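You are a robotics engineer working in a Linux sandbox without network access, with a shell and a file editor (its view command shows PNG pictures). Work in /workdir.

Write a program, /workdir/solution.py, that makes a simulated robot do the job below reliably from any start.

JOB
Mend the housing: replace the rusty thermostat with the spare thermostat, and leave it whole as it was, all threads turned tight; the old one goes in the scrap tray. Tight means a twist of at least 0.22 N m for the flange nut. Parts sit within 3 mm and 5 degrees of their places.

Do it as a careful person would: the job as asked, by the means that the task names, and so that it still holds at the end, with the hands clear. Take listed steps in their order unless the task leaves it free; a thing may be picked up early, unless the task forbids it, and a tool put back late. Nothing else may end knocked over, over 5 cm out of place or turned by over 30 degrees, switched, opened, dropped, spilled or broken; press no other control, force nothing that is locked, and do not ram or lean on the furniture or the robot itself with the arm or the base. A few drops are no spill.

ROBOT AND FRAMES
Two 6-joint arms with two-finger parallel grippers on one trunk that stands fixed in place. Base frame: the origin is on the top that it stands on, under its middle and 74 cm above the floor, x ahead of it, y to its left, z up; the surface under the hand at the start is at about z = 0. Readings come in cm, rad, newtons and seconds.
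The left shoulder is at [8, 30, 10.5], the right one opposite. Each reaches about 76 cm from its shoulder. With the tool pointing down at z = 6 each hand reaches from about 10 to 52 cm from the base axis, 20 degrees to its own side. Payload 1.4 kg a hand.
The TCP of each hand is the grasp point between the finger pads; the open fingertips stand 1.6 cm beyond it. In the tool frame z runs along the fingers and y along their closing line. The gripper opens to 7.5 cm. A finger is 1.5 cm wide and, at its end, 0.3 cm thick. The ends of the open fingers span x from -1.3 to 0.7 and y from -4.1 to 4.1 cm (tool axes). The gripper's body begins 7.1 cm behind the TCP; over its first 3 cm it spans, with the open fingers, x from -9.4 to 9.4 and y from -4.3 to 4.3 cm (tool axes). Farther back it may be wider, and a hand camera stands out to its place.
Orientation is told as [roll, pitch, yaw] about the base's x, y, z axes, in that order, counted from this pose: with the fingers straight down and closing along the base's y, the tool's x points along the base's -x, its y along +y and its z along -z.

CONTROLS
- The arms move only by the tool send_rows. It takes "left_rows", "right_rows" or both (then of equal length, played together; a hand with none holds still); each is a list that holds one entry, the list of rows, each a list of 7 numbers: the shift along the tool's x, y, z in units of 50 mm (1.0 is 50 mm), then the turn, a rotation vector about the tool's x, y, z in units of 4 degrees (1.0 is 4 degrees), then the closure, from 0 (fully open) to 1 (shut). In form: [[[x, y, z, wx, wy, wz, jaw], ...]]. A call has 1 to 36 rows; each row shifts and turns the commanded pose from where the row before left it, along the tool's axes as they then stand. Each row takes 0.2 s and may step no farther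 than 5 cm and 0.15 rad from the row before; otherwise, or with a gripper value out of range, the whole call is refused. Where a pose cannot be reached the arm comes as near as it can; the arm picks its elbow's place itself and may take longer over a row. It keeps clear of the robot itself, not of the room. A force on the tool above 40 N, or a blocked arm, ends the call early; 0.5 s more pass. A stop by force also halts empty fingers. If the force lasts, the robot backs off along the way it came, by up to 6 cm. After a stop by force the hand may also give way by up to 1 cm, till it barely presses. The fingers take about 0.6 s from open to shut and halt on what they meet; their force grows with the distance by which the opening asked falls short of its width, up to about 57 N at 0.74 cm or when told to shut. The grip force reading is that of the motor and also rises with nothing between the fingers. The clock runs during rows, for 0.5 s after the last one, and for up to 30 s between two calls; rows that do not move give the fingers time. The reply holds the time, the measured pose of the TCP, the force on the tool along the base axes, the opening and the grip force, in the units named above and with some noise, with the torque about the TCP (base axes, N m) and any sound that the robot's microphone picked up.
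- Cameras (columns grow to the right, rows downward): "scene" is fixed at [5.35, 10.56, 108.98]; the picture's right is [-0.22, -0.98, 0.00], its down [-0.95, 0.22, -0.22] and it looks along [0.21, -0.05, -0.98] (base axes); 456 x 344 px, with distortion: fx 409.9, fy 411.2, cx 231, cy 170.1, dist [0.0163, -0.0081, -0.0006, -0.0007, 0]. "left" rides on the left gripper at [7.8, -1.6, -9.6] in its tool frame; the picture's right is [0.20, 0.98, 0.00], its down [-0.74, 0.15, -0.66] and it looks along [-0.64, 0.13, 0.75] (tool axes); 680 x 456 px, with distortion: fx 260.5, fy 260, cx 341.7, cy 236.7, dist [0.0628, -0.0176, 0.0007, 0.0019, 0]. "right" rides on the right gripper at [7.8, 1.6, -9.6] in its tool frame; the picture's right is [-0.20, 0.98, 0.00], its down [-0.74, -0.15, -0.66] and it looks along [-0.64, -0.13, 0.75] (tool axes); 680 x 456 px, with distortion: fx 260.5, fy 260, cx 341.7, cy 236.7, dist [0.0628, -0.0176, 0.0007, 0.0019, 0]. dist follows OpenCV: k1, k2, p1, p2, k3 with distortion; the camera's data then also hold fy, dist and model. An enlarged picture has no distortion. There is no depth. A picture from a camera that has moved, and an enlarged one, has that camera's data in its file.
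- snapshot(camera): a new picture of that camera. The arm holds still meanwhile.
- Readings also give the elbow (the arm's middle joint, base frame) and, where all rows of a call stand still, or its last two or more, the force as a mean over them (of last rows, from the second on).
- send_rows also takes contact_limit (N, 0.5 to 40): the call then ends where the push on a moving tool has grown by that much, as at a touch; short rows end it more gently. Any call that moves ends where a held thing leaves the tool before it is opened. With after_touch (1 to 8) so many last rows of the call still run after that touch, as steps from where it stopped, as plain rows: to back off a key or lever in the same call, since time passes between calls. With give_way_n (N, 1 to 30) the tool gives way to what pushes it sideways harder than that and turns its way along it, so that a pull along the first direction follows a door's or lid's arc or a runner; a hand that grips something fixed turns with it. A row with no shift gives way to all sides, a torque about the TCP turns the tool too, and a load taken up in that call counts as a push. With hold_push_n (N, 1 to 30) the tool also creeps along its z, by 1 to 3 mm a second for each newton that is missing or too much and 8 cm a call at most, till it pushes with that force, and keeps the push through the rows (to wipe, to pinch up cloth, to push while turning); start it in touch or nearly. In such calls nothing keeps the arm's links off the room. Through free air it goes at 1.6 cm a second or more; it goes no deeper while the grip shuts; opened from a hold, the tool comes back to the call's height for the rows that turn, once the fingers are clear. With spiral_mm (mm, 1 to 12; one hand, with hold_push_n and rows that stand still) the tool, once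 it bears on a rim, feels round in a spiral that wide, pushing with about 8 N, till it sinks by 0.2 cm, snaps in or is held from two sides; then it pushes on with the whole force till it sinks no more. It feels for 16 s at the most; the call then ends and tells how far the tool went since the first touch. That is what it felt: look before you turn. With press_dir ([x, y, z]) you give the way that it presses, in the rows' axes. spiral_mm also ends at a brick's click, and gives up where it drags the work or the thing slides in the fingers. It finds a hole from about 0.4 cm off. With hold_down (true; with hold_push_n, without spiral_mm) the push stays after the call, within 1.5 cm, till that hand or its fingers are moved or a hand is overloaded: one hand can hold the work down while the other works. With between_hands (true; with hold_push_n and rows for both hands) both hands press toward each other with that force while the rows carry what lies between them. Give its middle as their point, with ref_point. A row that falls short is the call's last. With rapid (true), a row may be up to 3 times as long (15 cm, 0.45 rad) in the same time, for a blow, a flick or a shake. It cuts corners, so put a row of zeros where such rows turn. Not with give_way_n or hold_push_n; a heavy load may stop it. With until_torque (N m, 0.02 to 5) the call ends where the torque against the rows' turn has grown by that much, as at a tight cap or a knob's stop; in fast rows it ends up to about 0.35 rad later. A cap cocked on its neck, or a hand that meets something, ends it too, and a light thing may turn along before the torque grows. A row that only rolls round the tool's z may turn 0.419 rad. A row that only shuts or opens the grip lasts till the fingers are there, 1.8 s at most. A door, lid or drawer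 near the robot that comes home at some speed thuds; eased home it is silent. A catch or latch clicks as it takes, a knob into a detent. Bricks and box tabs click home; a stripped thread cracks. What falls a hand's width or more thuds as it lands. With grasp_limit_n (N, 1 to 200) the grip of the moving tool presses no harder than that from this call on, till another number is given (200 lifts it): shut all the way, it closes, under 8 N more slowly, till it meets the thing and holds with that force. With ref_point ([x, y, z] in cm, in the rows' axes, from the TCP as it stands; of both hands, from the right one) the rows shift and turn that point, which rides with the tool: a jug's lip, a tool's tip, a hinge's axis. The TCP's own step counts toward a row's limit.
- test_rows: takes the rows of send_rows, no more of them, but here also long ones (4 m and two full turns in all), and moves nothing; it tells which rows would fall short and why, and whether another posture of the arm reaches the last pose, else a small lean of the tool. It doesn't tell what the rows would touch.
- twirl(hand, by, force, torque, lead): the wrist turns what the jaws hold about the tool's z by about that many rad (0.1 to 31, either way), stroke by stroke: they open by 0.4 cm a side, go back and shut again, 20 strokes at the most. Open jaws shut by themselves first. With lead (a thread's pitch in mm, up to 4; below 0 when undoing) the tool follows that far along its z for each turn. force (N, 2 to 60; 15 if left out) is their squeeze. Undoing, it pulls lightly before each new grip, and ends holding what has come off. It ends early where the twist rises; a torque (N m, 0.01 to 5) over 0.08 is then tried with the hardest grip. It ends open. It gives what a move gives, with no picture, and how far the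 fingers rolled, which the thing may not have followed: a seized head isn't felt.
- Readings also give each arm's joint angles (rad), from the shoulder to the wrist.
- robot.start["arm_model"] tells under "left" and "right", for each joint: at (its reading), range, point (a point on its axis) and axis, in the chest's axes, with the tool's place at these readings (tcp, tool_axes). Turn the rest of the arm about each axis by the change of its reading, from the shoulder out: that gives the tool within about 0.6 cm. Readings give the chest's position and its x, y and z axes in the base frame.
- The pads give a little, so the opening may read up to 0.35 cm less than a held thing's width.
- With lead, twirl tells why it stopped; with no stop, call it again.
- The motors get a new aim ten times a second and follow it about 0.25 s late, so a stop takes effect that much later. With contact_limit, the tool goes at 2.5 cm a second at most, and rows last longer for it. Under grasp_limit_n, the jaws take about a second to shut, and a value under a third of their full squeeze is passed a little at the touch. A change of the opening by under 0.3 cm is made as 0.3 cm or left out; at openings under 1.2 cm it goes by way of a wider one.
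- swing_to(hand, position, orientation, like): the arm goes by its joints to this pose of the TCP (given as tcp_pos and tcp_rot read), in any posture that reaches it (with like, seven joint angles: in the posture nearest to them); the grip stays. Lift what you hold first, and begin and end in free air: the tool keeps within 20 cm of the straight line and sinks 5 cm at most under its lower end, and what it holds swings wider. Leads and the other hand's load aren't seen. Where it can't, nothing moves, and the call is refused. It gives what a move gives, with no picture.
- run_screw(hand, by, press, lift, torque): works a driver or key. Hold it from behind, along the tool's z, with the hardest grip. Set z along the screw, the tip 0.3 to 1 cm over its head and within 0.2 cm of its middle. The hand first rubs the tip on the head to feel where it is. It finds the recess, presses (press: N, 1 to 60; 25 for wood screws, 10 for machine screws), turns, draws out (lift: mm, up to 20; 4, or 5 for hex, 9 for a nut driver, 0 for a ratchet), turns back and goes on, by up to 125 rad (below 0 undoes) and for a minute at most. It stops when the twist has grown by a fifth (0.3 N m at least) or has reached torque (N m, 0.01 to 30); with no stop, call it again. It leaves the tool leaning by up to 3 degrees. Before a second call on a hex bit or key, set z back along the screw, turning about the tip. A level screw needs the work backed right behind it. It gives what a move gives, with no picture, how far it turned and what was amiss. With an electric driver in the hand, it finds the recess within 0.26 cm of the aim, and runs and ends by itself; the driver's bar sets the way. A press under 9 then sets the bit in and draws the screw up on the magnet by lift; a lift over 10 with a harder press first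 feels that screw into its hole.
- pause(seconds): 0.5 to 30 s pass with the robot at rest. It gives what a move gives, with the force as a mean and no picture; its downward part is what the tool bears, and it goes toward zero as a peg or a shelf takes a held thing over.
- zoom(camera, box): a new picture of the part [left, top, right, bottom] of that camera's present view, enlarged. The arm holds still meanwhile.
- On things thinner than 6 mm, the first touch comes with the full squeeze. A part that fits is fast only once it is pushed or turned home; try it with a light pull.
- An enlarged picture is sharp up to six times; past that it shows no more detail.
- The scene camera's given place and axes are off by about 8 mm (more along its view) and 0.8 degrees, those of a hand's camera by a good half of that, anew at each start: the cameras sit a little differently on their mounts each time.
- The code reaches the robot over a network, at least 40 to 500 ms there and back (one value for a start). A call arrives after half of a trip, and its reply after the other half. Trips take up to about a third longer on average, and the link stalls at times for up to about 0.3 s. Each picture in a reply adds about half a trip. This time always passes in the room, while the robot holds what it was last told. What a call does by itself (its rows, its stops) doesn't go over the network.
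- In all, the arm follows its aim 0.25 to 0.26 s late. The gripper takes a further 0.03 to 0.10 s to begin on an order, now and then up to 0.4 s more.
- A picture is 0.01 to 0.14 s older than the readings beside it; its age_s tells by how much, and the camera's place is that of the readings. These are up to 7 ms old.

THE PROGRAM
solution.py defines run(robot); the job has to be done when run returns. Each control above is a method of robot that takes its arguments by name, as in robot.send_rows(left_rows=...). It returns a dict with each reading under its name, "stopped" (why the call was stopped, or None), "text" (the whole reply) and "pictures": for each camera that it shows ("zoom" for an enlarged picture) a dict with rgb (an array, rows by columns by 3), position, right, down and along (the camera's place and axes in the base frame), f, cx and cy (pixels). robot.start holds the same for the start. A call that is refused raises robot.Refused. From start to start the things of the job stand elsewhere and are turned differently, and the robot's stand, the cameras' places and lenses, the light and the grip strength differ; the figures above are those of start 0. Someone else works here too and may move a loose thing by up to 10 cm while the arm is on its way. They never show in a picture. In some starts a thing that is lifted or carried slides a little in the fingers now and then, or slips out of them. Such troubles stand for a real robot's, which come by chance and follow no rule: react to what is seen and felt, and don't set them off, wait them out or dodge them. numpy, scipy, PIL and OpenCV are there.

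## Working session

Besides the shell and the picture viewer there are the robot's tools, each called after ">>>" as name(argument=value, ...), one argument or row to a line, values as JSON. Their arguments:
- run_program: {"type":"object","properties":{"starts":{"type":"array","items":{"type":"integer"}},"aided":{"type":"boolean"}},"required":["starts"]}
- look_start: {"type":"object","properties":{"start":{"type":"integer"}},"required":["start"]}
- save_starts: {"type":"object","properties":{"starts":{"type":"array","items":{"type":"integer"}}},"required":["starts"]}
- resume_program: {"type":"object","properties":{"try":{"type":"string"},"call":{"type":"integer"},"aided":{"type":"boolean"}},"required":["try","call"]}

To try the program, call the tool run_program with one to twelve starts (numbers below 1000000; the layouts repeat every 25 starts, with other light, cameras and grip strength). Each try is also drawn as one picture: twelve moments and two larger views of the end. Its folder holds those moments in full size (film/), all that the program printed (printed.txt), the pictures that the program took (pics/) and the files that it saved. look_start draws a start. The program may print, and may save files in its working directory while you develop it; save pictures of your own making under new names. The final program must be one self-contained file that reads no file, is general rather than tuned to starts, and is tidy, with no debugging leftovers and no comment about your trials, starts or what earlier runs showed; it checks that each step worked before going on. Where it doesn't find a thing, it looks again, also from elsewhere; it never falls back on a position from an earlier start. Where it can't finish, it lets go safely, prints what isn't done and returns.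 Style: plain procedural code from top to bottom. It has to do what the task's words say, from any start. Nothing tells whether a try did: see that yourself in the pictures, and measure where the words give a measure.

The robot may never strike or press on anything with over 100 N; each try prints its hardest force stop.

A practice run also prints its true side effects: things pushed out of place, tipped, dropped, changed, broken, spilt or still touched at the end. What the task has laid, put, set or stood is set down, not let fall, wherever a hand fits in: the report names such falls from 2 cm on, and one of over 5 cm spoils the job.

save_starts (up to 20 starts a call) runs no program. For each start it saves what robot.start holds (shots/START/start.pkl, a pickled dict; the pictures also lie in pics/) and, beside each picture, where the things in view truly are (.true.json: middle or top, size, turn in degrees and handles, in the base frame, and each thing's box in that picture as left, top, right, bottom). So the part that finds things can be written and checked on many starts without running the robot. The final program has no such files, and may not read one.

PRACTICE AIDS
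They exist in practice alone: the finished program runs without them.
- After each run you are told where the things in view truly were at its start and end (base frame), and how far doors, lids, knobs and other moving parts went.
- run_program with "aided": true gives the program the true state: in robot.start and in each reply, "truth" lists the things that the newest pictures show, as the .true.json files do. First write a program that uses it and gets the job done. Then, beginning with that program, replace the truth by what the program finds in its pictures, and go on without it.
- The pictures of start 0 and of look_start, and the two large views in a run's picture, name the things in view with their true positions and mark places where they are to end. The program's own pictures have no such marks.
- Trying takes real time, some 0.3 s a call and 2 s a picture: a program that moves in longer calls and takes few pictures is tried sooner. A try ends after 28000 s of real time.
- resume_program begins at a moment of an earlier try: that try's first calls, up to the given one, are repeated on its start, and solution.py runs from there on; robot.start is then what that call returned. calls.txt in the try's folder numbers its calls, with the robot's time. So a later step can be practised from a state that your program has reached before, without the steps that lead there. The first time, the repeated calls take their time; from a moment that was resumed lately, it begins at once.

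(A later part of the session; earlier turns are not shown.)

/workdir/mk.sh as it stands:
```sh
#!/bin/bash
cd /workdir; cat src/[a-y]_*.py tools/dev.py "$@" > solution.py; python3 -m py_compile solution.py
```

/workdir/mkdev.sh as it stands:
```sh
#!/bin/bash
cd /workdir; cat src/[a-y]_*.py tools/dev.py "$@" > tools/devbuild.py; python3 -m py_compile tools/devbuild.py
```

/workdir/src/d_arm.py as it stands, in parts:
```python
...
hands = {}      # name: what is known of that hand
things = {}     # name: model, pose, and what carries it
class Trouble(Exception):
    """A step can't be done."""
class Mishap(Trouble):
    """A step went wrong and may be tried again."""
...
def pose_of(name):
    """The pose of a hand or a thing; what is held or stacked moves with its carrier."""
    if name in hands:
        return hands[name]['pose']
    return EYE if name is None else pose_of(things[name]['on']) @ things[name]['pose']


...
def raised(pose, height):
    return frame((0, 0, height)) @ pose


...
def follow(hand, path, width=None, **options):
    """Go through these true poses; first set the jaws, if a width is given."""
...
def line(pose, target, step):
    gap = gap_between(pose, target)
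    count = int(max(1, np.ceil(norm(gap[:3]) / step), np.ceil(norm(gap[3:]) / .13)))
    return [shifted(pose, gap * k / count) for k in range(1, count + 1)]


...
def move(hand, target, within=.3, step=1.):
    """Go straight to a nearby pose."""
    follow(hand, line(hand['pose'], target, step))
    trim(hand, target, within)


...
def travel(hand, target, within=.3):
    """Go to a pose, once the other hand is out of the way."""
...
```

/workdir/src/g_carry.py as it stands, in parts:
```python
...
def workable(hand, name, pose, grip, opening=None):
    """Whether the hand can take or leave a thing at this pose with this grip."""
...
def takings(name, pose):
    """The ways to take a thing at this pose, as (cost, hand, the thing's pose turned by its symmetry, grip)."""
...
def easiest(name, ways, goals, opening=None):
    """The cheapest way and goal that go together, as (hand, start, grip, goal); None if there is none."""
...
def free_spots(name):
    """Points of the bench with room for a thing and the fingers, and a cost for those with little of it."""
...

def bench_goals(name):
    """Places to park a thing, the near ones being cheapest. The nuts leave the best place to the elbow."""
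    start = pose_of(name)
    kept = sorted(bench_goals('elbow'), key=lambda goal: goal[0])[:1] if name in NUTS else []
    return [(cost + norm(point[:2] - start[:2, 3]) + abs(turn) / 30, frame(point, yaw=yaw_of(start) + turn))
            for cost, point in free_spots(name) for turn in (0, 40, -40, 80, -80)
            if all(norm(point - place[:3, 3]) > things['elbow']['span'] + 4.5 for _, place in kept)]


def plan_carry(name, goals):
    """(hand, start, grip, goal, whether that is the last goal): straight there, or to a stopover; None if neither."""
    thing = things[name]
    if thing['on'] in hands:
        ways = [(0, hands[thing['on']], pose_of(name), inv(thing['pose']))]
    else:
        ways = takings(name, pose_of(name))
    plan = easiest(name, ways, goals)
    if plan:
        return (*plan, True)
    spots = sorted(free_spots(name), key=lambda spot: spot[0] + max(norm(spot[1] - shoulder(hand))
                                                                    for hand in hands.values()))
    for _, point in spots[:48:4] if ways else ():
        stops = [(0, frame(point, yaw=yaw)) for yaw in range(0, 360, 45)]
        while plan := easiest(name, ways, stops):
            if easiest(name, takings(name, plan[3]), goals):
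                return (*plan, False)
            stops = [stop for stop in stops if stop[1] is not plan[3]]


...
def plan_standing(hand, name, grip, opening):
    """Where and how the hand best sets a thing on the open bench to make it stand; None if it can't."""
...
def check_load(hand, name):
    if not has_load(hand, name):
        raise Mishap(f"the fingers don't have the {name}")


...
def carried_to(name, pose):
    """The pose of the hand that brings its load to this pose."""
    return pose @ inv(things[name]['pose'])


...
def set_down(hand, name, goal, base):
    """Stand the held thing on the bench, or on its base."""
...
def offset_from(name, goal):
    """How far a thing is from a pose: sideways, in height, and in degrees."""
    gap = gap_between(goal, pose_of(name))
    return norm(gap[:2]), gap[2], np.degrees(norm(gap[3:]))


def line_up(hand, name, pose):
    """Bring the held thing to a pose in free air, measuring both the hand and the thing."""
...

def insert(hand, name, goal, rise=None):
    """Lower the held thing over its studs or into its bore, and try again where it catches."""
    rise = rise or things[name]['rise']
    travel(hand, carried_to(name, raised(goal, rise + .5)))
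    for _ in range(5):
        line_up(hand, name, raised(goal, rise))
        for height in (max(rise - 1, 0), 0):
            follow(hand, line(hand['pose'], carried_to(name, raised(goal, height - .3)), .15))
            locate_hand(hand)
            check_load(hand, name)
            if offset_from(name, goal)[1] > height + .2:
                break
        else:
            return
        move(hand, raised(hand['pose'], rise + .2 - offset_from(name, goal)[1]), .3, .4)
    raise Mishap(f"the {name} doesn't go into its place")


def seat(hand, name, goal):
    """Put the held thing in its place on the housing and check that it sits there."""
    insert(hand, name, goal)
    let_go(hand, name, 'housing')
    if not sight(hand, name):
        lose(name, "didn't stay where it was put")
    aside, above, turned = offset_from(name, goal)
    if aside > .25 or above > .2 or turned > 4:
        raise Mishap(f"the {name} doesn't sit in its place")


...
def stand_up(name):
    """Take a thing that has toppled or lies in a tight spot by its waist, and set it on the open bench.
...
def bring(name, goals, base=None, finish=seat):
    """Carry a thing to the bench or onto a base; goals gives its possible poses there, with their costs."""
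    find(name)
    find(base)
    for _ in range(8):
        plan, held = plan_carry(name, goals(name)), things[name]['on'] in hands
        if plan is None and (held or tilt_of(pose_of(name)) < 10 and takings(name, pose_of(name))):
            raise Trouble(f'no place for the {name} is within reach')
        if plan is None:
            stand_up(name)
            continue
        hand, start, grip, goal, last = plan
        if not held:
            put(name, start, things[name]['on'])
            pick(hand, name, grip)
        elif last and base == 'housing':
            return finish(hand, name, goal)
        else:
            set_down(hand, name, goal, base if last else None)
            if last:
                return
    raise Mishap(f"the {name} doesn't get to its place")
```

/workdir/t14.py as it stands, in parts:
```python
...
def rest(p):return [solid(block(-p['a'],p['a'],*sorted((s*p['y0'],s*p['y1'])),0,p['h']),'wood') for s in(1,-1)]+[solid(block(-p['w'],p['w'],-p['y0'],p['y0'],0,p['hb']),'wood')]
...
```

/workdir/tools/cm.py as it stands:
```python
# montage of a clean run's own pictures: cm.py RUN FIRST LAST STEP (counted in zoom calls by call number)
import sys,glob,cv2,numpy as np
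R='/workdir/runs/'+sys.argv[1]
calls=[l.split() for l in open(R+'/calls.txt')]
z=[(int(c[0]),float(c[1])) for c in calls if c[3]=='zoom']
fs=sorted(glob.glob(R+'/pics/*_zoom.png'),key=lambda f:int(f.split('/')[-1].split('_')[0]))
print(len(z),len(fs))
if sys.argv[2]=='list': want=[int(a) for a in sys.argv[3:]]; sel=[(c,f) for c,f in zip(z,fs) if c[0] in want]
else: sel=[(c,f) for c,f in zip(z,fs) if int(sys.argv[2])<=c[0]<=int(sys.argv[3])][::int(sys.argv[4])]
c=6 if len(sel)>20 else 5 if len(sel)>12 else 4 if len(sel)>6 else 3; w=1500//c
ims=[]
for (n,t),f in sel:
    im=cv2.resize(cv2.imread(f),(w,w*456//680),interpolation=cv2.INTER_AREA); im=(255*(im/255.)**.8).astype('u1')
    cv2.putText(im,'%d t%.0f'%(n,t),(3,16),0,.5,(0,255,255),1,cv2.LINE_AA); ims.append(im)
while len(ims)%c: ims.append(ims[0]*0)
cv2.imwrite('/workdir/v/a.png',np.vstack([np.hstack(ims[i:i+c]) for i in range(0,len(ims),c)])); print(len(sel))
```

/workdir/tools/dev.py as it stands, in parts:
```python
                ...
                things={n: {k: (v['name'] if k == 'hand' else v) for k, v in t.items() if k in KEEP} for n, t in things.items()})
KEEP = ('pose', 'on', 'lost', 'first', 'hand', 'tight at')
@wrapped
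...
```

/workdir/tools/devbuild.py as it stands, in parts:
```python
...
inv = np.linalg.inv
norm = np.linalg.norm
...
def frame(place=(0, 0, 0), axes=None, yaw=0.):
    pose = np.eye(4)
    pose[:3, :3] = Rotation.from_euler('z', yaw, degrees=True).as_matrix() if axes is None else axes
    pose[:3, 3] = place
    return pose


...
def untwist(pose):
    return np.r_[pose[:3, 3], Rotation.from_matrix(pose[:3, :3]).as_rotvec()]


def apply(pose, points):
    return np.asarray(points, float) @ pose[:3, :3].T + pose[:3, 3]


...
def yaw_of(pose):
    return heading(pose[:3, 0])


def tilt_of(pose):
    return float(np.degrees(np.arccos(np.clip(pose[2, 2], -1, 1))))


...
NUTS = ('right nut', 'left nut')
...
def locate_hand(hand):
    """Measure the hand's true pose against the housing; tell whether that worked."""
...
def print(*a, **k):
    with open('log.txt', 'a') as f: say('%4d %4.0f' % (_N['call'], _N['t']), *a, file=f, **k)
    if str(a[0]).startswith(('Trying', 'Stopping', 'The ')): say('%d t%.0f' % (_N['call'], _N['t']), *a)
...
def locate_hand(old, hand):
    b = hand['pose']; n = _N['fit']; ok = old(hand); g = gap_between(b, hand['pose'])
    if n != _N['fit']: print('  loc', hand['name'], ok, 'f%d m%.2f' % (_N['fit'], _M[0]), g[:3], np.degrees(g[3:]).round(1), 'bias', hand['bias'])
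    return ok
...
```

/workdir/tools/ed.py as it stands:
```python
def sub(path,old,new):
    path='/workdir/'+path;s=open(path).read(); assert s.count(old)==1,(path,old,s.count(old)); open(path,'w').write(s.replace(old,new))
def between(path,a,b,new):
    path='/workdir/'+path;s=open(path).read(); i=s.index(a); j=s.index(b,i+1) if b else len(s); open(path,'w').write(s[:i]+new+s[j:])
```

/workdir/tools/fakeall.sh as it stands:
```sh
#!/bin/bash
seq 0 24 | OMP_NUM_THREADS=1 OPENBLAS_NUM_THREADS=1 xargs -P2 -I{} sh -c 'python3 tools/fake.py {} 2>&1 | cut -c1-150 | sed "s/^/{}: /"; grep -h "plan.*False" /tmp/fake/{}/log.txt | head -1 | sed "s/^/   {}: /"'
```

View /workdir/runs/041_start170/film.png

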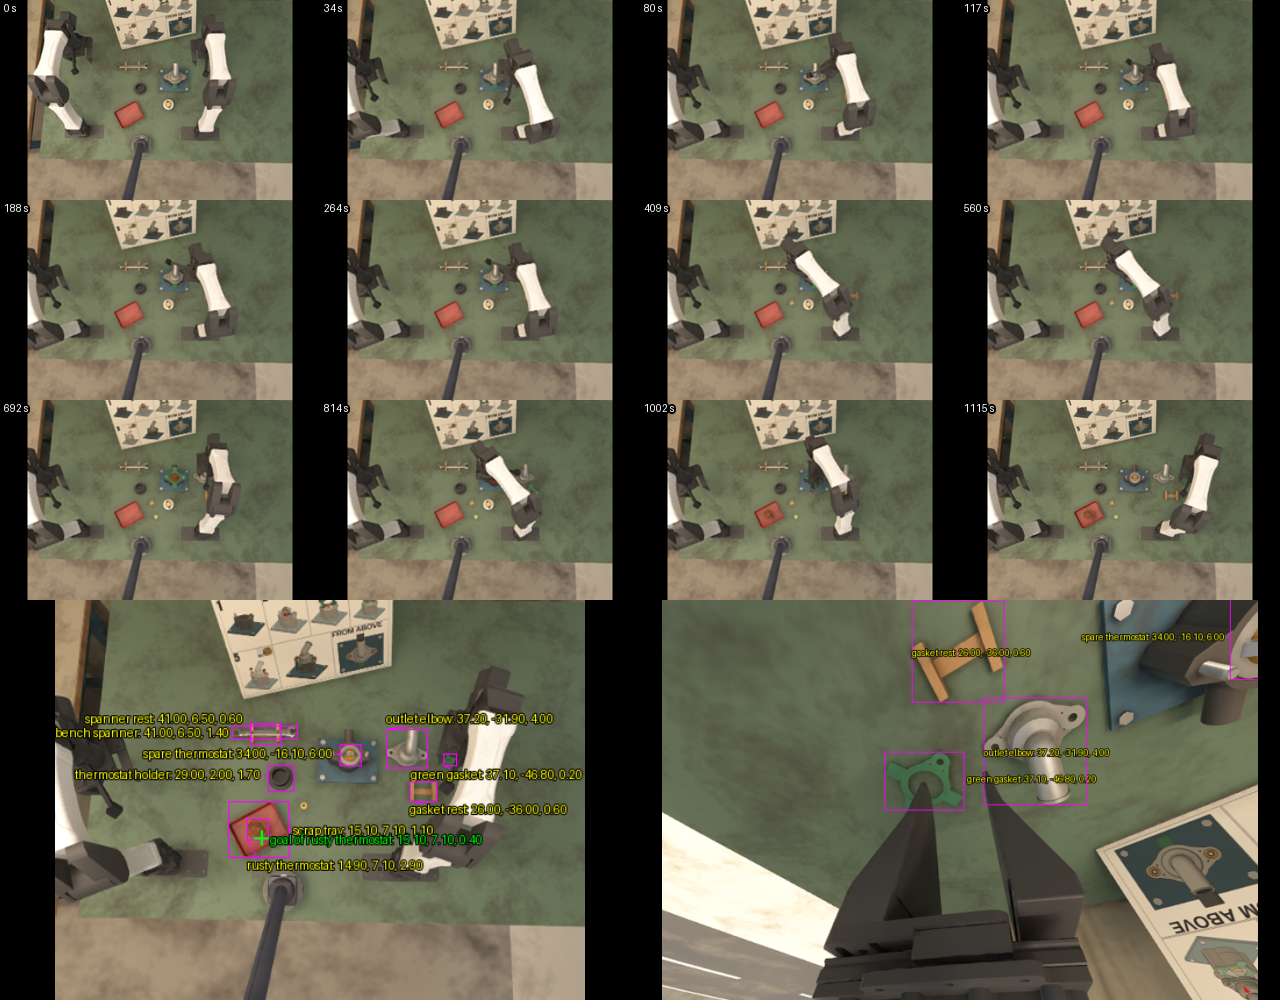

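```bash
cd /workdir && cat runs/041_start170/printed.txt; awk '{printf "%s:%s:%s ", $1,$2,substr($4,1,2)}' runs/041_start170/calls.txt | fold -w 220 | tail -8
```

```text
Trying again: the right hand was stopped: stopped in row 8 (right hand): the held thing left the tool; the commanded pose is now the measured one
Trying again: the right hand was stopped: stopped in row 3 (right hand): the held thing left the tool; the commanded pose is now the measured one
Trying again: the right hand was stopped: stopped in row 9 (right hand): the held thing left the tool; the commanded pose is now the measured one
Trying again: the gasket doesn't go into its place
Stopping: no place for the gasket is within reach. Not done: fit the gasket; fit the elbow; fit and tighten the left nut; fit and tighten the right nut; check that both nuts have stayed tight.
10:999.3:se 711:1000.1:se 712:1001.0:se 713:1002.4:se 714:1002.5:zo 715:1002.9:zo 716:1004.3:se 717:1005.2:sw 718:1005.3:zo 719:1005.7:zo 720:1006.8:se 721:1007.9:se 722:1008.9:se 723:1009.9:se 724:1011.0:se 725:1012.0:s
e 726:1013.0:se 727:1013.2:zo 728:1013.5:zo 729:1014.9:se 730:1015.9:se 731:1017.0:se 732:1018.0:se 733:1019.0:se 734:1020.1:se 735:1021.1:se 736:1021.2:zo 737:1021.6:zo 738:1023.0:se 739:1024.1:se 740:1025.1:se 741:1026
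.1:se 742:1027.2:se 743:1028.2:se 744:1029.3:se 745:1029.5:zo 746:1029.8:zo 747:1031.3:se 748:1032.3:se 749:1033.4:se 750:1034.5:se 751:1035.6:se 752:1036.8:se 753:1037.9:se 754:1039.5:se 755:1039.6:zo 756:1040.0:zo 757:
1041.5:se 758:1042.6:se 759:1043.6:se 760:1044.7:se 761:1045.9:se 762:1046.9:se 763:1048.0:se 764:1048.2:zo 765:1048.6:zo 766:1050.3:se 767:1051.3:se 768:1052.4:se 769:1053.4:se 770:1054.5:se 771:1055.7:se 772:1056.7:se 
773:1056.8:zo 774:1057.2:zo 775:1059.0:se 776:1060.1:se 777:1061.1:se 778:1062.3:se 779:1063.3:se 780:1064.3:se 781:1065.4:se 782:1065.5:zo 783:1065.9:zo 784:1067.6:se 785:1068.7:se 786:1069.7:se 787:1070.7:se 788:1071.8
:se 789:1072.8:se 790:1073.8:se 791:1074.0:zo 792:1074.3:zo 793:1076.1:se 794:1077.1:se 795:1078.2:se 796:1079.4:se 797:1080.5:se 798:1081.5:se 799:1082.5:se 800:1084.4:se 801:1084.5:zo 802:1084.9:zo 803:1086.4:se 804:10
87.4:se 805:1088.5:se 806:1089.5:se 807:1090.5:se 808:1091.6:se 809:1092.6:se 810:1092.7:zo 811:1094.7:se 812:1101.1:se 813:1102.1:sw 814:1103.0:sw 815:1103.1:zo 816:1103.3:zo 817:1105.2:se 818:1105.3:zo 819:1106.4:se 82
0:1108.4:se 821:1109.2:se 822:1110.1:se 823:1111.3:se 824:1111.4:zo 825:1114.5:se 826:1115.3:se 
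```

```bash
cd /workdir && awk '$2>640 && $2<830 {printf "%s:%s:%s ", $1,$2,substr($4,1,2)}' runs/041_start170/calls.txt | fold -w 220 | head -8;  python3 tools/cm.py 041_start170 410 560 2
```

```text
383:641.0:se 384:645.6:se 385:646.4:sw 386:646.5:zo 387:646.8:zo 388:648.7:se 389:648.8:zo 390:650.0:se 391:651.8:se 392:652.7:se 393:653.7:se 394:655.1:se 395:655.2:zo 396:657.0:se 397:662.7:se 398:663.6:sw 399:663.7:zo
 400:664.2:zo 401:665.6:se 402:666.5:sw 403:666.6:zo 404:667.2:zo 405:668.8:se 406:668.9:zo 407:669.5:zo 408:670.7:se 409:672.5:se 410:673.9:se 411:674.7:sw 412:674.8:zo 413:675.4:zo 414:675.8:zo 415:682.0:se 416:682.1:z
o 417:682.4:zo 418:682.8:zo 419:684.5:se 420:684.6:zo 421:688.6:se 422:689.4:sw 423:689.5:zo 424:690.1:zo 425:690.3:zo 426:692.0:se 427:692.1:zo 428:693.3:se 429:695.1:se 430:695.9:se 431:697.0:se 432:698.2:se 433:698.3:
zo 434:700.2:se 435:701.2:se 436:704.2:se 437:705.1:sw 438:705.9:sw 439:706.0:zo 440:706.5:zo 441:708.0:se 442:708.9:sw 443:709.0:zo 444:709.4:zo 445:711.0:se 446:711.1:zo 447:711.5:zo 448:712.6:se 449:713.5:sw 450:715.3
:se 451:717.5:se 452:717.7:zo 453:721.1:se 454:722.1:se 455:723.5:se 456:724.8:se 457:725.6:sw 458:725.8:zo 459:726.2:zo 460:726.9:zo 461:734.0:se 462:735.8:se 463:736.7:sw 464:736.8:zo 465:737.2:zo 466:738.9:se 467:739.
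0:zo 468:739.4:zo 469:740.9:se 470:741.0:zo 471:741.4:zo 472:742.5:se 473:744.4:se 474:745.6:se 475:745.7:zo 476:753.3:se 477:754.2:sw 478:754.3:zo 479:754.5:zo 480:756.4:se 481:757.3:sw 482:758.1:sw 483:758.2:zo 484:759
.3:se 485:761.4:se 486:762.4:se 487:763.4:se 488:764.9:se 489:765.0:zo 490:766.4:se 491:773.5:se 492:774.3:sw 493:774.4:zo 494:774.8:zo 495:777.0:se 496:777.8:sw 497:777.9:zo 498:778.3:zo 499:779.6:se 500:780.5:sw 501:78
1.3:sw 502:781.4:zo 503:781.8:zo 504:783.0:se 505:783.8:sw 506:785.8:se 507:787.0:se 508:787.9:sw 509:788.0:zo 510:794.8:se 511:795.6:sw 512:795.8:zo 513:796.2:zo 514:797.9:se 515:798.8:sw 516:798.9:zo 517:800.0:se 518:8
217 217
29
```

View /workdir/v/a.png

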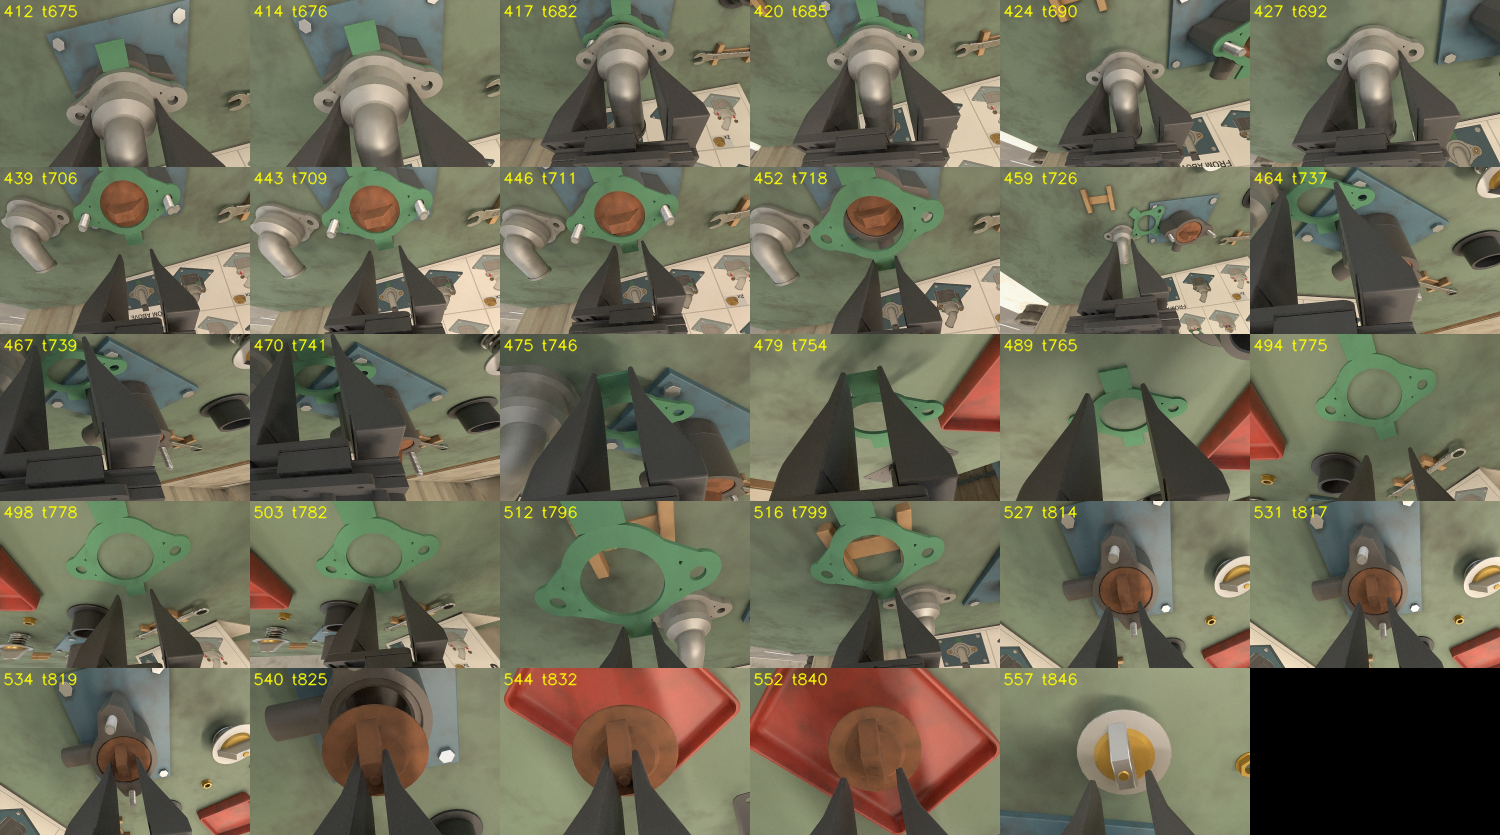

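```bash
cd /workdir && python3 - <<'E'
exec(open('tools/ed.py').read())
between('src/g_carry.py',"def bench_goals(name):","def plan_carry(",'''def bench_goals(name):
    """Places to park a thing, the near ones being cheapest.

    The nuts leave the best place to the elbow, and the elbow leaves the hand room at the ends of the gasket's rest.
    """
    start, ends = pose_of(name), apply(pose_of('gasket rest'), [(9, 0, 0), (-9, 0, 0)])
    kept = sorted(bench_goals('elbow'), key=lambda goal: goal[0])[:1] if name in NUTS else []
    spots = [(cost + 4 * (name == 'elbow') * max(0, 10 - norm(ends - point, axis=1).min()), point)
             for cost, point in free_spots(name)
             if all(norm(point - place[:3, 3]) > things['elbow']['span'] + 4.5 for _, place in kept)]
    return [(cost + norm(point[:2] - start[:2, 3]) + abs(turn) / 30, frame(point, yaw=yaw_of(start) + turn))
            for cost, point in spots for turn in (0, 40, -40, 80, -80)]


''')
between('src/g_carry.py',"def insert(hand","def seat(",'''def put_aside(hand, name):
    """Set the held thing on the open bench, as upright as the grip allows, to take it afresh from there."""
    grip = inv(things[name]['pose'])
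    plan = easiest(name, [(0, hand, None, grip)], bench_goals(name))
    goal = plan[3] if plan else plan_standing(hand, name, grip, None)
    if goal is None:
        raise Trouble(f'no place for the {name} is within reach')
    set_down(hand, name, goal, None)


def insert(hand, name, goal, rise=None):
    """Lower the held thing over its studs or into its bore; where it catches, try again a little to one side."""
    rise = rise or things[name]['rise']
    travel(hand, carried_to(name, raised(goal, rise + .5)))
    for x, y in ((0, 0), (0, 0), (.1, 0), (-.1, 0), (0, .1), (0, -.1)):
        line_up(hand, name, goal @ frame((x, y, rise)))
        for height in (max(rise - 1, 0), 0):
            follow(hand, line(hand['pose'], carried_to(name, raised(goal, height - .3)), .15))
            locate_hand(hand)
            check_load(hand, name)
            if offset_from(name, goal)[1] > height + .2:
                break
        else:
            return
        move(hand, raised(hand['pose'], rise + .2 - offset_from(name, goal)[1]), .3, .4)
        if not workable(hand, name, goal, inv(things[name]['pose'])):
            break
    put_aside(hand, name)
    raise Mishap(f"the {name} doesn't go into its place")


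''')
sub('src/g_carry.py',"""        if plan is None and (held or tilt_of(pose_of(name)) < 10 and takings(name, pose_of(name))):
            raise Trouble(f'no place for the {name} is within reach')
        if plan is None:
            stand_up(name)
            continue
""","""        if plan is None:
            if held:
                put_aside(hands[things[name]['on']], name)
            elif tilt_of(pose_of(name)) < 10 and takings(name, pose_of(name)):
                raise Trouble(f'no place for the {name} is within reach')
            else:
                stand_up(name)
            continue
""")
E
./mkdev.sh && time tools/fakeall.sh
```

```text
0: 808 t1240 The thermostat is replaced and both nuts are tight.
1: 809 t1241 The thermostat is replaced and both nuts are tight.
2: 812 t1243 The thermostat is replaced and both nuts are tight.
3: 827 t1268 The thermostat is replaced and both nuts are tight.
   3:  429  638 plan old thermostat right tool [0.   0.   8.72] yaw 90.0 tilt 0.0 goal [19.5  5.5  0. ] 45 False 0.5s
4: 828 t1274 The thermostat is replaced and both nuts are tight.
   4:  429  639 plan old thermostat right tool [ 0.   -0.55  8.86] yaw 90.0 tilt 20.0 goal [18.  14.5  0. ] 90 False 0.4s
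5: 804 t1265 The thermostat is replaced and both nuts are tight.
6: 806 t1240 The thermostat is replaced and both nuts are tight.
7: 797 t1243 The thermostat is replaced and both nuts are tight.
8: 809 t1240 The thermostat is replaced and both nuts are tight.
9: 824 t1267 The thermostat is replaced and both nuts are tight.
   9:  428  638 plan old thermostat right tool [0.   0.   8.72] yaw 90.0 tilt 0.0 goal [19.5  1.   0. ] 45 False 0.5s
10: 797 t1233 The thermostat is replaced and both nuts are tight.
11: 809 t1239 The thermostat is replaced and both nuts are tight.
12: 809 t1237 The thermostat is replaced and both nuts are tight.
13: 826 t1262 The thermostat is replaced and both nuts are tight.
   13:  430  639 plan old thermostat right tool [0.   0.   8.72] yaw 90.0 tilt 0.0 goal [16.5 -0.5  0. ] 45 False 0.5s
14: 810 t1242 The thermostat is replaced and both nuts are tight.
15: 818 t1258 The thermostat is replaced and both nuts are tight.
16: 802 t1241 The thermostat is replaced and both nuts are tight.
17: 804 t1235 The thermostat is replaced and both nuts are tight.
18: 823 t1260 The thermostat is replaced and both nuts are tight.
19: 815 t1255 The thermostat is replaced and both nuts are tight.
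20: 803 t1241 The thermostat is replaced and both nuts are tight.
21: 810 t1241 The thermostat is replaced and both nuts are tight.
22: 826 t1262 The thermostat is replaced and both nuts are tight.
23: 797 t1245 The thermostat is replaced and both nuts are tight.
24: 802 t1241 The thermostat is replaced and both nuts are tight.
real	4m52.778s
user	9m11.682s
sys	0m2.322s
```

```bash
cd /workdir && for n in $(seq 0 24); do echo "$n: $(grep -h 'plan elbow' /tmp/fake/$n/log.txt | head -1 | awk '{print $5}') $(grep -h 'plan elbow' /tmp/fake/$n/log.txt | head -1 | sed 's/.*goal/E/' | cut -c1-26) $(grep -h 'plan gasket' /tmp/fake/$n/log.txt | sed 's/.*tool//; s/goal.*//' | tr -s ' ' | sed -n '1p;3p' | tr '\n' '|') maxz $(grep -h 'travel' /tmp/fake/$n/log.txt | wc -l)"; done; cat xdrop.py; cat tools/verify.py
```

```text
0: right E [ 21.  -12.5   0. ] 0 Tr  [4.5 0. 7.95] yaw 0.0 tilt 0.0 | [ -3.5 -19.97 2.55] yaw 0.1 tilt 0.0 | maxz 34
1: right E [19.5  1.   0. ] 0 True   [4.5 0. 7.95] yaw 0.0 tilt 0.0 | [ -3.5 -19.97 2.55] yaw 0.1 tilt 0.0 | maxz 34
2: right E [ 21. -11.   0.] 0 True   [4.5 0. 7.95] yaw 0.0 tilt 0.0 | [ -3.5 -19.97 2.55] yaw 0.1 tilt 0.0 | maxz 34
3: right E [ 21. -17.   0.] 0 True   [4.5 0. 7.95] yaw 0.0 tilt 0.0 | [ -3.49 -19.98 2.55] yaw 0.1 tilt 0.0 | maxz 36
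4: right E [19.5 -3.5  0. ] 0 True   [4.5 0. 7.95] yaw 0.0 tilt 0.0 | [ -3.49 -19.97 2.55] yaw 0.1 tilt 0.0 | maxz 36
5: left E [33. 37.  0.] 0 True 0.1  [4.5 0. 7.95] yaw 0.0 tilt 0.0 | [ -3.5 -19.92 2.55] yaw 0.2 tilt 0.0 | maxz 34
6: right E [21. -2.  0.] 0 True 0.1  [4.5 0. 7.95] yaw 0.0 tilt 0.0 | [ -3.5 -19.97 2.55] yaw 0.1 tilt 0.0 | maxz 34
7: right E [ 33. -26.   0.] 0 True   [4.5 0. 7.95] yaw 0.0 tilt 0.0 | [ -3.5 -19.93 2.55] yaw 0.2 tilt 0.0 | maxz 34
8: right E [ 21.  -15.5   0. ] 0 Tr  [4.5 0. 7.95] yaw 0.0 tilt 0.0 | [ -3.5 -19.97 2.55] yaw 0.1 tilt 0.0 | maxz 34
9: right E [ 21. -17.   0.] 0 True   [4.5 0. 7.95] yaw 0.0 tilt 0.0 | [ -3.49 -19.98 2.55] yaw 0.1 tilt 0.0 | maxz 36
10: right E [ 21. -17.   0.] 0 True   [4.5 0. 7.95] yaw 0.0 tilt 0.0 | [ -3.49 -19.98 2.55] yaw 0.1 tilt 0.0 | maxz 34
11: right E [19.5  1.   0. ] 0 True   [4.5 0. 7.95] yaw 0.0 tilt 0.0 | [ -3.5 -19.97 2.55] yaw 0.1 tilt 0.0 | maxz 34
12: right E [ 21. -17.   0.] 40 True  [4.5 0. 7.95] yaw 0.0 tilt 0.0 | [ -3.5 -19.97 2.55] yaw 0.1 tilt 0.0 | maxz 34
13: right E [ 33. -32.   0.] 0 True   [4.5 0. 7.95] yaw 0.0 tilt 0.0 | [ -3.48 -19.93 2.55] yaw 0.2 tilt 0.0 | maxz 36
14: right E [ 21. -14.   0.] 0 True   [4.5 0. 7.95] yaw 0.0 tilt 0.0 | [ -3.5 -19.97 2.55] yaw 0.1 tilt 0.0 | maxz 34
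15: right E [21.  4.  0.] 0 True 0.1  [-4.7 0. 7.95] yaw 0.0 tilt 0.0 | [-12.71 -19.98 2.55] yaw 0.1 tilt 0.0 | maxz 34
16: right E [19.5  4.   0. ] 0 True   [4.5 0. 7.95] yaw 0.0 tilt 0.0 | [ -3.49 -19.97 2.55] yaw 0.1 tilt 0.0 | maxz 34
17: right E [19.5 -8.   0. ] 0 True   [4.5 0. 7.95] yaw 0.0 tilt 0.0 | [ -3.49 -19.97 2.55] yaw 0.1 tilt 0.0 | maxz 34
18: right E [21.  -0.5  0. ] 0 True   [-4.7 0. 7.95] yaw 0.0 tilt 0.0 | [-12.71 -19.98 2.55] yaw 0.1 tilt 0.0 | maxz 34
19: right E [21.  -6.5  0. ] 0 True   [4.22 0. 8.05] yaw 0.0 tilt 10.0 | [ -3.78 -19.97 2.65] yaw 0.1 tilt 10.0 | maxz 34
20: right E [30. 13.  0.] -40 True 0  [4.5 0. 7.95] yaw 0.0 tilt 0.0 | [ -3.49 -19.97 2.55] yaw 0.1 tilt 0.0 | maxz 34
21: right E [19.5 -3.5  0. ] 0 True   [4.5 0. 7.95] yaw 0.0 tilt 0.0 | [ -3.5 -19.97 2.55] yaw 0.1 tilt 0.0 | maxz 34
22: left E [21.   8.5  0. ] -40 Tru  [-4.7 0. 7.95] yaw 0.0 tilt 0.0 | [-12.73 -19.94 2.55] yaw 0.2 tilt 0.0 | maxz 34
23: right E [ 33.  -36.5   0. ] 0 Tr  [4.5 0. 7.95] yaw 0.0 tilt 0.0 | [ -3.5 -19.93 2.55] yaw 0.2 tilt 0.0 | maxz 34
24: right E [19.5  2.5  0. ] 0 True   [4.5 0. 7.95] yaw 0.0 tilt 0.0 | [ -3.49 -19.97 2.55] yaw 0.1 tilt 0.0 | maxz 34

# ---- dev only: let go once in every carry, to practise the recovery
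_D = dict(step=None, busy=False); DROP_SHARE = 1.; SKIP = ()
@wrapped
def stand_up(old, name):
    _D['busy'] = True
    try: return old(name)
    finally: _D['busy'] = False
@wrapped
def travel(old, hand, target, *a):
    load = load_of(hand)
    if load and not _D['busy'] and _N.get('dropped') != _N['step'] and _N['step'] not in SKIP:
        _N['dropped'] = _N['step']
        rng = np.random.default_rng(int(abs(hand['mount'][0, 3]) * 1e6) + _N['step'])
        if rng.random() < DROP_SHARE:
            path = clear_way(hand, target); k = max(1, int(len(path) * rng.uniform(.15, .95)))
            follow(hand, path[:k]); print('Trying: DROP', load, rel(pose_of(load)))
            set_jaws(hand, min(hand['width'] + 1.5, 7.5)); link['robot'].pause(seconds=.5); _N['call'] += 1; set_jaws(hand, 0)
            raise Mishap('dropped')
    return old(hand, target, *a)
import sys,glob,json,cv2,numpy as np,os
rows=[]
for run in sys.argv[1:]:
    fs=sorted(glob.glob('runs/%s/pics/*_zoom.png'%run),key=lambda f:int(os.path.basename(f).split('_')[0]))
    red,green,brass=[],[],[]
    for f in fs:
        im=cv2.resize(cv2.imread(f),(170,114)).astype('f4')+4; b,g,r=im[...,0],im[...,1],im[...,2]
        red.append(((r/g>1.9)&(b/g>.7)).mean()); c=np.s_[25:90,40:130]
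        green.append(((g/r>1.35)&(g/b>1.2))[c].mean()); brass.append(((r/b>1.9)&(g/b>1.5))[c].mean())
    t=max(i for i,v in enumerate(red) if v>.12 )
    k=next((i for i in range(t+6,len(fs)) if green[i]>.12),len(fs)-1)
    s=max([i for i in range(t+1,k) if brass[i]>.02] or [k-1])
    n=[i for i in range(len(fs)) if brass[i]>.05]
    ims=[]
    for i in (t,s,n[-2],n[-1]):
        im=cv2.resize((255*(cv2.imread(fs[i])/255.)**.8).astype('u1'),(172,115),interpolation=cv2.INTER_AREA)
        cv2.putText(im,run[-3:]+' '+os.path.basename(fs[i])[:4],(2,12),0,.4,(0,255,255),1); ims.append(im)
    rows.append(np.hstack(ims))
if len(rows)%2: rows.append(rows[0]*0)
cv2.imwrite('v/b.png',np.vstack([np.hstack(rows[i:i+2]) for i in range(0,len(rows),2)]))
```

```bash
cd /workdir && sed -i "s/KEEP = ('pose', 'on', 'lost', 'first', 'hand', 'tight at')/KEEP = ('pose', 'on', 'lost', 'first', 'hand', 'tight at', 'places')/" tools/dev.py && ./mk.sh && ./mkdev.sh && awk 'length>120' src/*.py
```

```text
(no output)
```

>>> run_program(
  starts=[163,166,167,170],
)

```text
start 163: the program ran to its end; ended at 1968 s after 1089 calls; force stops 0; side effects: none; picture: runs/048_start163/film.png
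truly, at the start (base frame, cm): spare thermostat middle [19.7, -20.1, 2.5], turned 65.0 degrees; green gasket middle [29.0, -16.0, 6.8], turned -90.0 degrees; outlet elbow middle [30.1, -16.0, 10.9], turned -90.0 degrees; flange nut middle [29.0, -11.7, 8.2], turned -90.0 degrees; flange nut middle [29.0, -20.3, 8.2], turned -90.0 degrees; scrap top [22.5, 21.0, 0.4], turned -120.0 degrees; spanner rest middle [35.6, 13.2, 0.6], turned -76.0 degrees; bench spanner middle [35.6, 13.2, 1.4], turned -76.0 degrees; scrap tray middle [22.5, 21.0, 1.1], turned -120.0 degrees; gasket rest middle [21.0, -36.0, 0.6], turned -90.0 degrees; leaflet middle [52.2, -4.4, 13.3], turned -85.0 degrees; thermostat holder middle [24.0, 2.0, 1.7], turned -90.0 degrees
truly, at the end (base frame, cm): green gasket middle [29.0, -16.1, 6.8], turned -90.0 degrees; outlet elbow middle [30.1, -16.0, 10.9], turned -91.0 degrees; flange nut middle [29.0, -11.7, 8.2], turned 96.0 degrees; flange nut middle [29.0, -20.3, 8.2], turned -61.0 degrees; rusty thermostat middle [22.5, 21.1, 2.9], turned -21.0 degrees; scrap top [22.5, 21.0, 0.4], turned -120.0 degrees; gasket rest middle [21.0, -36.0, 0.6], turned -90.0 degrees; scrap tray middle [22.5, 21.0, 1.1], turned -120.0 degrees; spanner rest middle [35.6, 13.2, 0.6], turned -76.0 degrees; bench spanner middle [35.6, 13.2, 1.4], turned -76.0 degrees; thermostat holder middle [24.0, 2.0, 1.7], turned -90.0 degrees; leaflet middle [52.2, -4.4, 13.3], turned -85.0 degrees
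1087 t1959 The thermostat is replaced and both nuts are tight.

start 166: the program ran to its end; ended at 1732 s after 1104 calls; force stops 0; side effects: none; picture: runs/048_start166/film.png
truly, at the start (base frame, cm): spare thermostat middle [13.2, -15.8, 2.5], turned -141.0 degrees; green gasket middle [34.0, -21.0, 6.8], turned -90.0 degrees; outlet elbow middle [35.1, -21.0, 10.9], turned -90.0 degrees; flange nut middle [34.0, -16.7, 8.2], turned -90.0 degrees; flange nut middle [34.0, -25.3, 8.2], turned -90.0 degrees; scrap top [30.9, 16.7, 0.4], turned -99.0 degrees; leaflet middle [56.8, -30.0, 13.3], turned -103.0 degrees; scrap tray middle [30.9, 16.7, 1.1], turned -99.0 degrees; gasket rest middle [26.0, -41.0, 0.6], turned -90.0 degrees; spanner rest middle [43.5, 6.3, 0.6], turned -96.0 degrees; bench spanner middle [43.5, 6.3, 1.4], turned -96.0 degrees; thermostat holder middle [29.0, -3.0, 1.7], turned -90.0 degrees
truly, at the end (base frame, cm): green gasket middle [34.0, -20.9, 6.8], turned -90.0 degrees; outlet elbow middle [35.1, -20.9, 10.9], turned -90.0 degrees; flange nut middle [34.0, -16.7, 8.2], turned 39.0 degrees; flange nut middle [34.0, -25.3, 8.2], turned -73.0 degrees; rusty thermostat middle [30.9, 16.7, 2.9], turned -59.0 degrees; scrap top [30.9, 16.7, 0.4], turned -99.0 degrees; gasket rest middle [26.0, -41.0, 0.6], turned -90.0 degrees; leaflet middle [56.8, -30.0, 13.3], turned -103.0 degrees; scrap tray middle [30.9, 16.7, 1.1], turned -99.0 degrees; thermostat holder middle [29.0, -3.0, 1.7], turned -90.0 degrees; spanner rest middle [43.5, 6.3, 0.6], turned -96.0 degrees; bench spanner middle [43.5, 6.3, 1.4], turned -96.0 degrees
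1102 t1725 The thermostat is replaced and both nuts are tight.

start 167: the program ran to its end; ended at 1708 s after 1133 calls; force stops 0; side effects: none; picture: runs/048_start167/film.png
truly, at the start (base frame, cm): spare thermostat middle [20.2, -18.4, 2.5], turned -81.0 degrees; green gasket middle [34.0, -16.0, 6.8], turned -90.0 degrees; outlet elbow middle [35.1, -16.0, 10.9], turned -90.0 degrees; flange nut middle [34.0, -20.3, 8.2], turned -90.0 degrees; scrap top [15.4, 12.6, 0.4], turned -74.0 degrees; gasket rest middle [26.0, -36.0, 0.6], turned -90.0 degrees; leaflet middle [61.0, -24.3, 13.3], turned -97.0 degrees; spanner rest middle [44.7, 8.9, 0.6], turned -62.0 degrees; bench spanner middle [44.7, 8.9, 1.4], turned -62.0 degrees; thermostat holder middle [29.0, 2.0, 1.7], turned -90.0 degrees; scrap tray middle [15.4, 12.6, 1.1], turned -74.0 degrees
truly, at the end (base frame, cm): green gasket middle [34.0, -16.1, 6.8], turned -90.0 degrees; outlet elbow middle [35.0, -16.0, 10.9], turned -90.0 degrees; flange nut middle [34.0, -11.7, 8.2], turned -20.0 degrees; flange nut middle [34.0, -20.3, 8.2], turned -61.0 degrees; rusty thermostat middle [15.4, 12.9, 2.9], turned -153.0 degrees; scrap top [15.4, 12.6, 0.4], turned -74.0 degrees; gasket rest middle [26.0, -36.0, 0.6], turned -90.0 degrees; scrap tray middle [15.4, 12.6, 1.1], turned -74.0 degrees; spanner rest middle [44.7, 8.9, 0.6], turned -62.0 degrees; leaflet middle [61.0, -24.3, 13.3], turned -97.0 degrees; bench spanner middle [44.7, 8.9, 1.4], turned -62.0 degrees; thermostat holder middle [29.0, 2.0, 1.7], turned -90.0 degrees
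1131 t1701 The thermostat is replaced and both nuts are tight.

start 170: the program ran to its end; ended at 1664 s after 1093 calls; force stops 0; side effects: none; picture: runs/048_start170/film.png
truly, at the start (base frame, cm): spare thermostat middle [20.6, -13.1, 2.5], turned 18.0 degrees; green gasket middle [34.0, -16.0, 6.8], turned -90.0 degrees; outlet elbow middle [35.1, -16.0, 10.9], turned -90.0 degrees; flange nut middle [34.0, -11.7, 8.2], turned -90.0 degrees; flange nut middle [34.0, -20.3, 8.2], turned -90.0 degrees; scrap top [15.1, 7.1, 0.4], turned -60.0 degrees; spanner rest middle [41.0, 6.5, 0.6], turned -86.0 degrees; bench spanner middle [41.0, 6.5, 1.4], turned -86.0 degrees; thermostat holder middle [29.0, 2.0, 1.7], turned -90.0 degrees; leaflet middle [65.3, -5.0, 13.3], turned -75.0 degrees; scrap tray middle [15.1, 7.1, 1.1], turned -60.0 degrees
truly, at the end (base frame, cm): green gasket middle [34.0, -16.0, 6.8], turned -90.0 degrees; outlet elbow middle [35.1, -16.0, 10.9], turned -91.0 degrees; flange nut middle [34.0, -11.7, 8.2], turned 38.0 degrees; flange nut middle [34.0, -20.3, 8.2], turned -60.0 degrees; rusty thermostat middle [14.9, 7.3, 2.9], turned -100.0 degrees; scrap top [15.1, 7.1, 0.4], turned -60.0 degrees; gasket rest middle [26.0, -36.0, 0.6], turned -90.0 degrees; scrap tray middle [15.1, 7.1, 1.1], turned -60.0 degrees; spanner rest middle [41.0, 6.5, 0.6], turned -86.0 degrees; thermostat holder middle [29.0, 2.0, 1.7], turned -90.0 degrees; bench spanner middle [41.0, 6.5, 1.4], turned -86.0 degrees
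1091 t1657 The thermostat is replaced and both nuts are tight.
```

```bash
cd /workdir && grep -h "CHECK STEP" runs/048_start170/log.txt; cat > xmiss.py <<'E'

# ---- dev only: aim the first insertion of each part badly, to practise putting it aside
_MISSED = set()
@wrapped
def insert(old, hand, name, goal, rise=None):
    if name not in _MISSED and rise is None:
        _MISSED.add(name); print('Trying: MISS', name)
        return old(hand, name, frame((.55 if 'spare' in name else .42, 0, 0)) @ goal)
    return old(hand, name, goal, rise)
@wrapped
def put_aside(old, hand, name):
    print('Trying: put aside', name, 'grip', untwist(things[name]['pose'])); return old(hand, name)
E
```

```text
   0    0 CHECK STEP survey ()
  61   65 CHECK STEP undo_nut ('right nut',)
 226  349 CHECK STEP undo_nut ('left nut',)
 398  645 CHECK STEP bring ('elbow',)
 434  689 CHECK STEP bring ('gasket',)
 465  725 CHECK STEP bring ('old thermostat',)
 498  763 CHECK STEP bring ('spare thermostat',)
 539  804 CHECK STEP bring ('gasket',)
 577  845 CHECK STEP bring ('elbow',)
 625  896 CHECK STEP refit_nut ('left nut',)
 856 1273 CHECK STEP refit_nut ('right nut',)
1081 1644 CHECK STEP secure_nuts ()
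```

```bash
cd /workdir && cat > /tmp/w/r.py <<'E'
RESUME = '/workdir/runs/048_start170/s0498.pkl'; LAST = 9
E
./mk.sh xmiss.py /tmp/w/r.py; sed -n 497,501p runs/048_start170/calls.txt
```

```text
497 762.7 s send_rows
498 762.8 s zoom
499 764.1 s send_rows
500 767.1 s send_rows
501 768.0 s swing_to
```

>>> resume_program(
  try="048_start170",
  call=498,
)

```text
start 170: the program ran to its end; ended at 1874 s after 942 calls; force stops 0; side effects: none; picture: runs/049_start170/film.png
truly, at the start (base frame, cm): spare thermostat middle [20.6, -13.1, 2.5], turned 18.0 degrees; green gasket middle [34.0, -16.0, 6.8], turned -90.0 degrees; outlet elbow middle [35.1, -16.0, 10.9], turned -90.0 degrees; flange nut middle [34.0, -11.7, 8.2], turned -90.0 degrees; flange nut middle [34.0, -20.3, 8.2], turned -90.0 degrees; scrap top [15.1, 7.1, 0.4], turned -60.0 degrees; spanner rest middle [41.0, 6.5, 0.6], turned -86.0 degrees; bench spanner middle [41.0, 6.5, 1.4], turned -86.0 degrees; thermostat holder middle [29.0, 2.0, 1.7], turned -90.0 degrees; leaflet middle [65.3, -5.0, 13.3], turned -75.0 degrees; scrap tray middle [15.1, 7.1, 1.1], turned -60.0 degrees
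truly, at the end (base frame, cm): green gasket middle [33.9, -16.0, 6.8], turned -90.0 degrees; outlet elbow middle [35.1, -16.1, 10.9], turned -90.0 degrees; flange nut middle [34.0, -11.7, 8.2], turned 38.0 degrees; flange nut middle [34.5, -30.4, 0.4], turned -30.0 degrees; rusty thermostat middle [14.9, 7.3, 2.9], turned -100.0 degrees; scrap top [15.1, 7.1, 0.4], turned -60.0 degrees; gasket rest middle [26.0, -36.0, 0.6], turned -90.0 degrees; scrap tray middle [15.1, 7.1, 1.1], turned -60.0 degrees; thermostat holder middle [28.5, 2.5, 1.7], turned -91.0 degrees; spanner rest middle [41.0, 6.5, 0.6], turned -86.0 degrees; bench spanner middle [41.0, 6.5, 1.4], turned -86.0 degrees
514 t777 Trying: MISS spare thermostat
623 t890 Trying: put aside spare thermostat grip [ 0.09  0.01  5.08  0.01 -3.14  0.01]
635 t904 Trying again: the spare thermostat doesn't go into its place
685 t958 Trying: MISS gasket
779 t1036 Trying: put aside gasket grip [ 3.64 -0.   -1.87 -0.01 -2.47 -0.04]
796 t1053 Trying again: the gasket doesn't go into its place
892 t1169 Trying: MISS elbow
984 t1247 Trying: put aside elbow grip [ 0.26 -0.01  2.69  0.12 -3.09 -0.  ]
998 t1261 Trying again: the elbow doesn't go into its place
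1059 t1324 Trying: MISS left nut
1153 t1399 Trying: put aside left nut grip [ 0.27  0.02  1.9  -0.01 -3.14  0.01]
1154 t1402 Trying again: the right hand was stopped: stopped in row 7 (right hand): the held thing left the tool; the commanded pose is now the measured one
1197 t1458 Trying again: the left nut didn't stay where it was put
1438 t1867 The thermostat is replaced and both nuts are tight.
```

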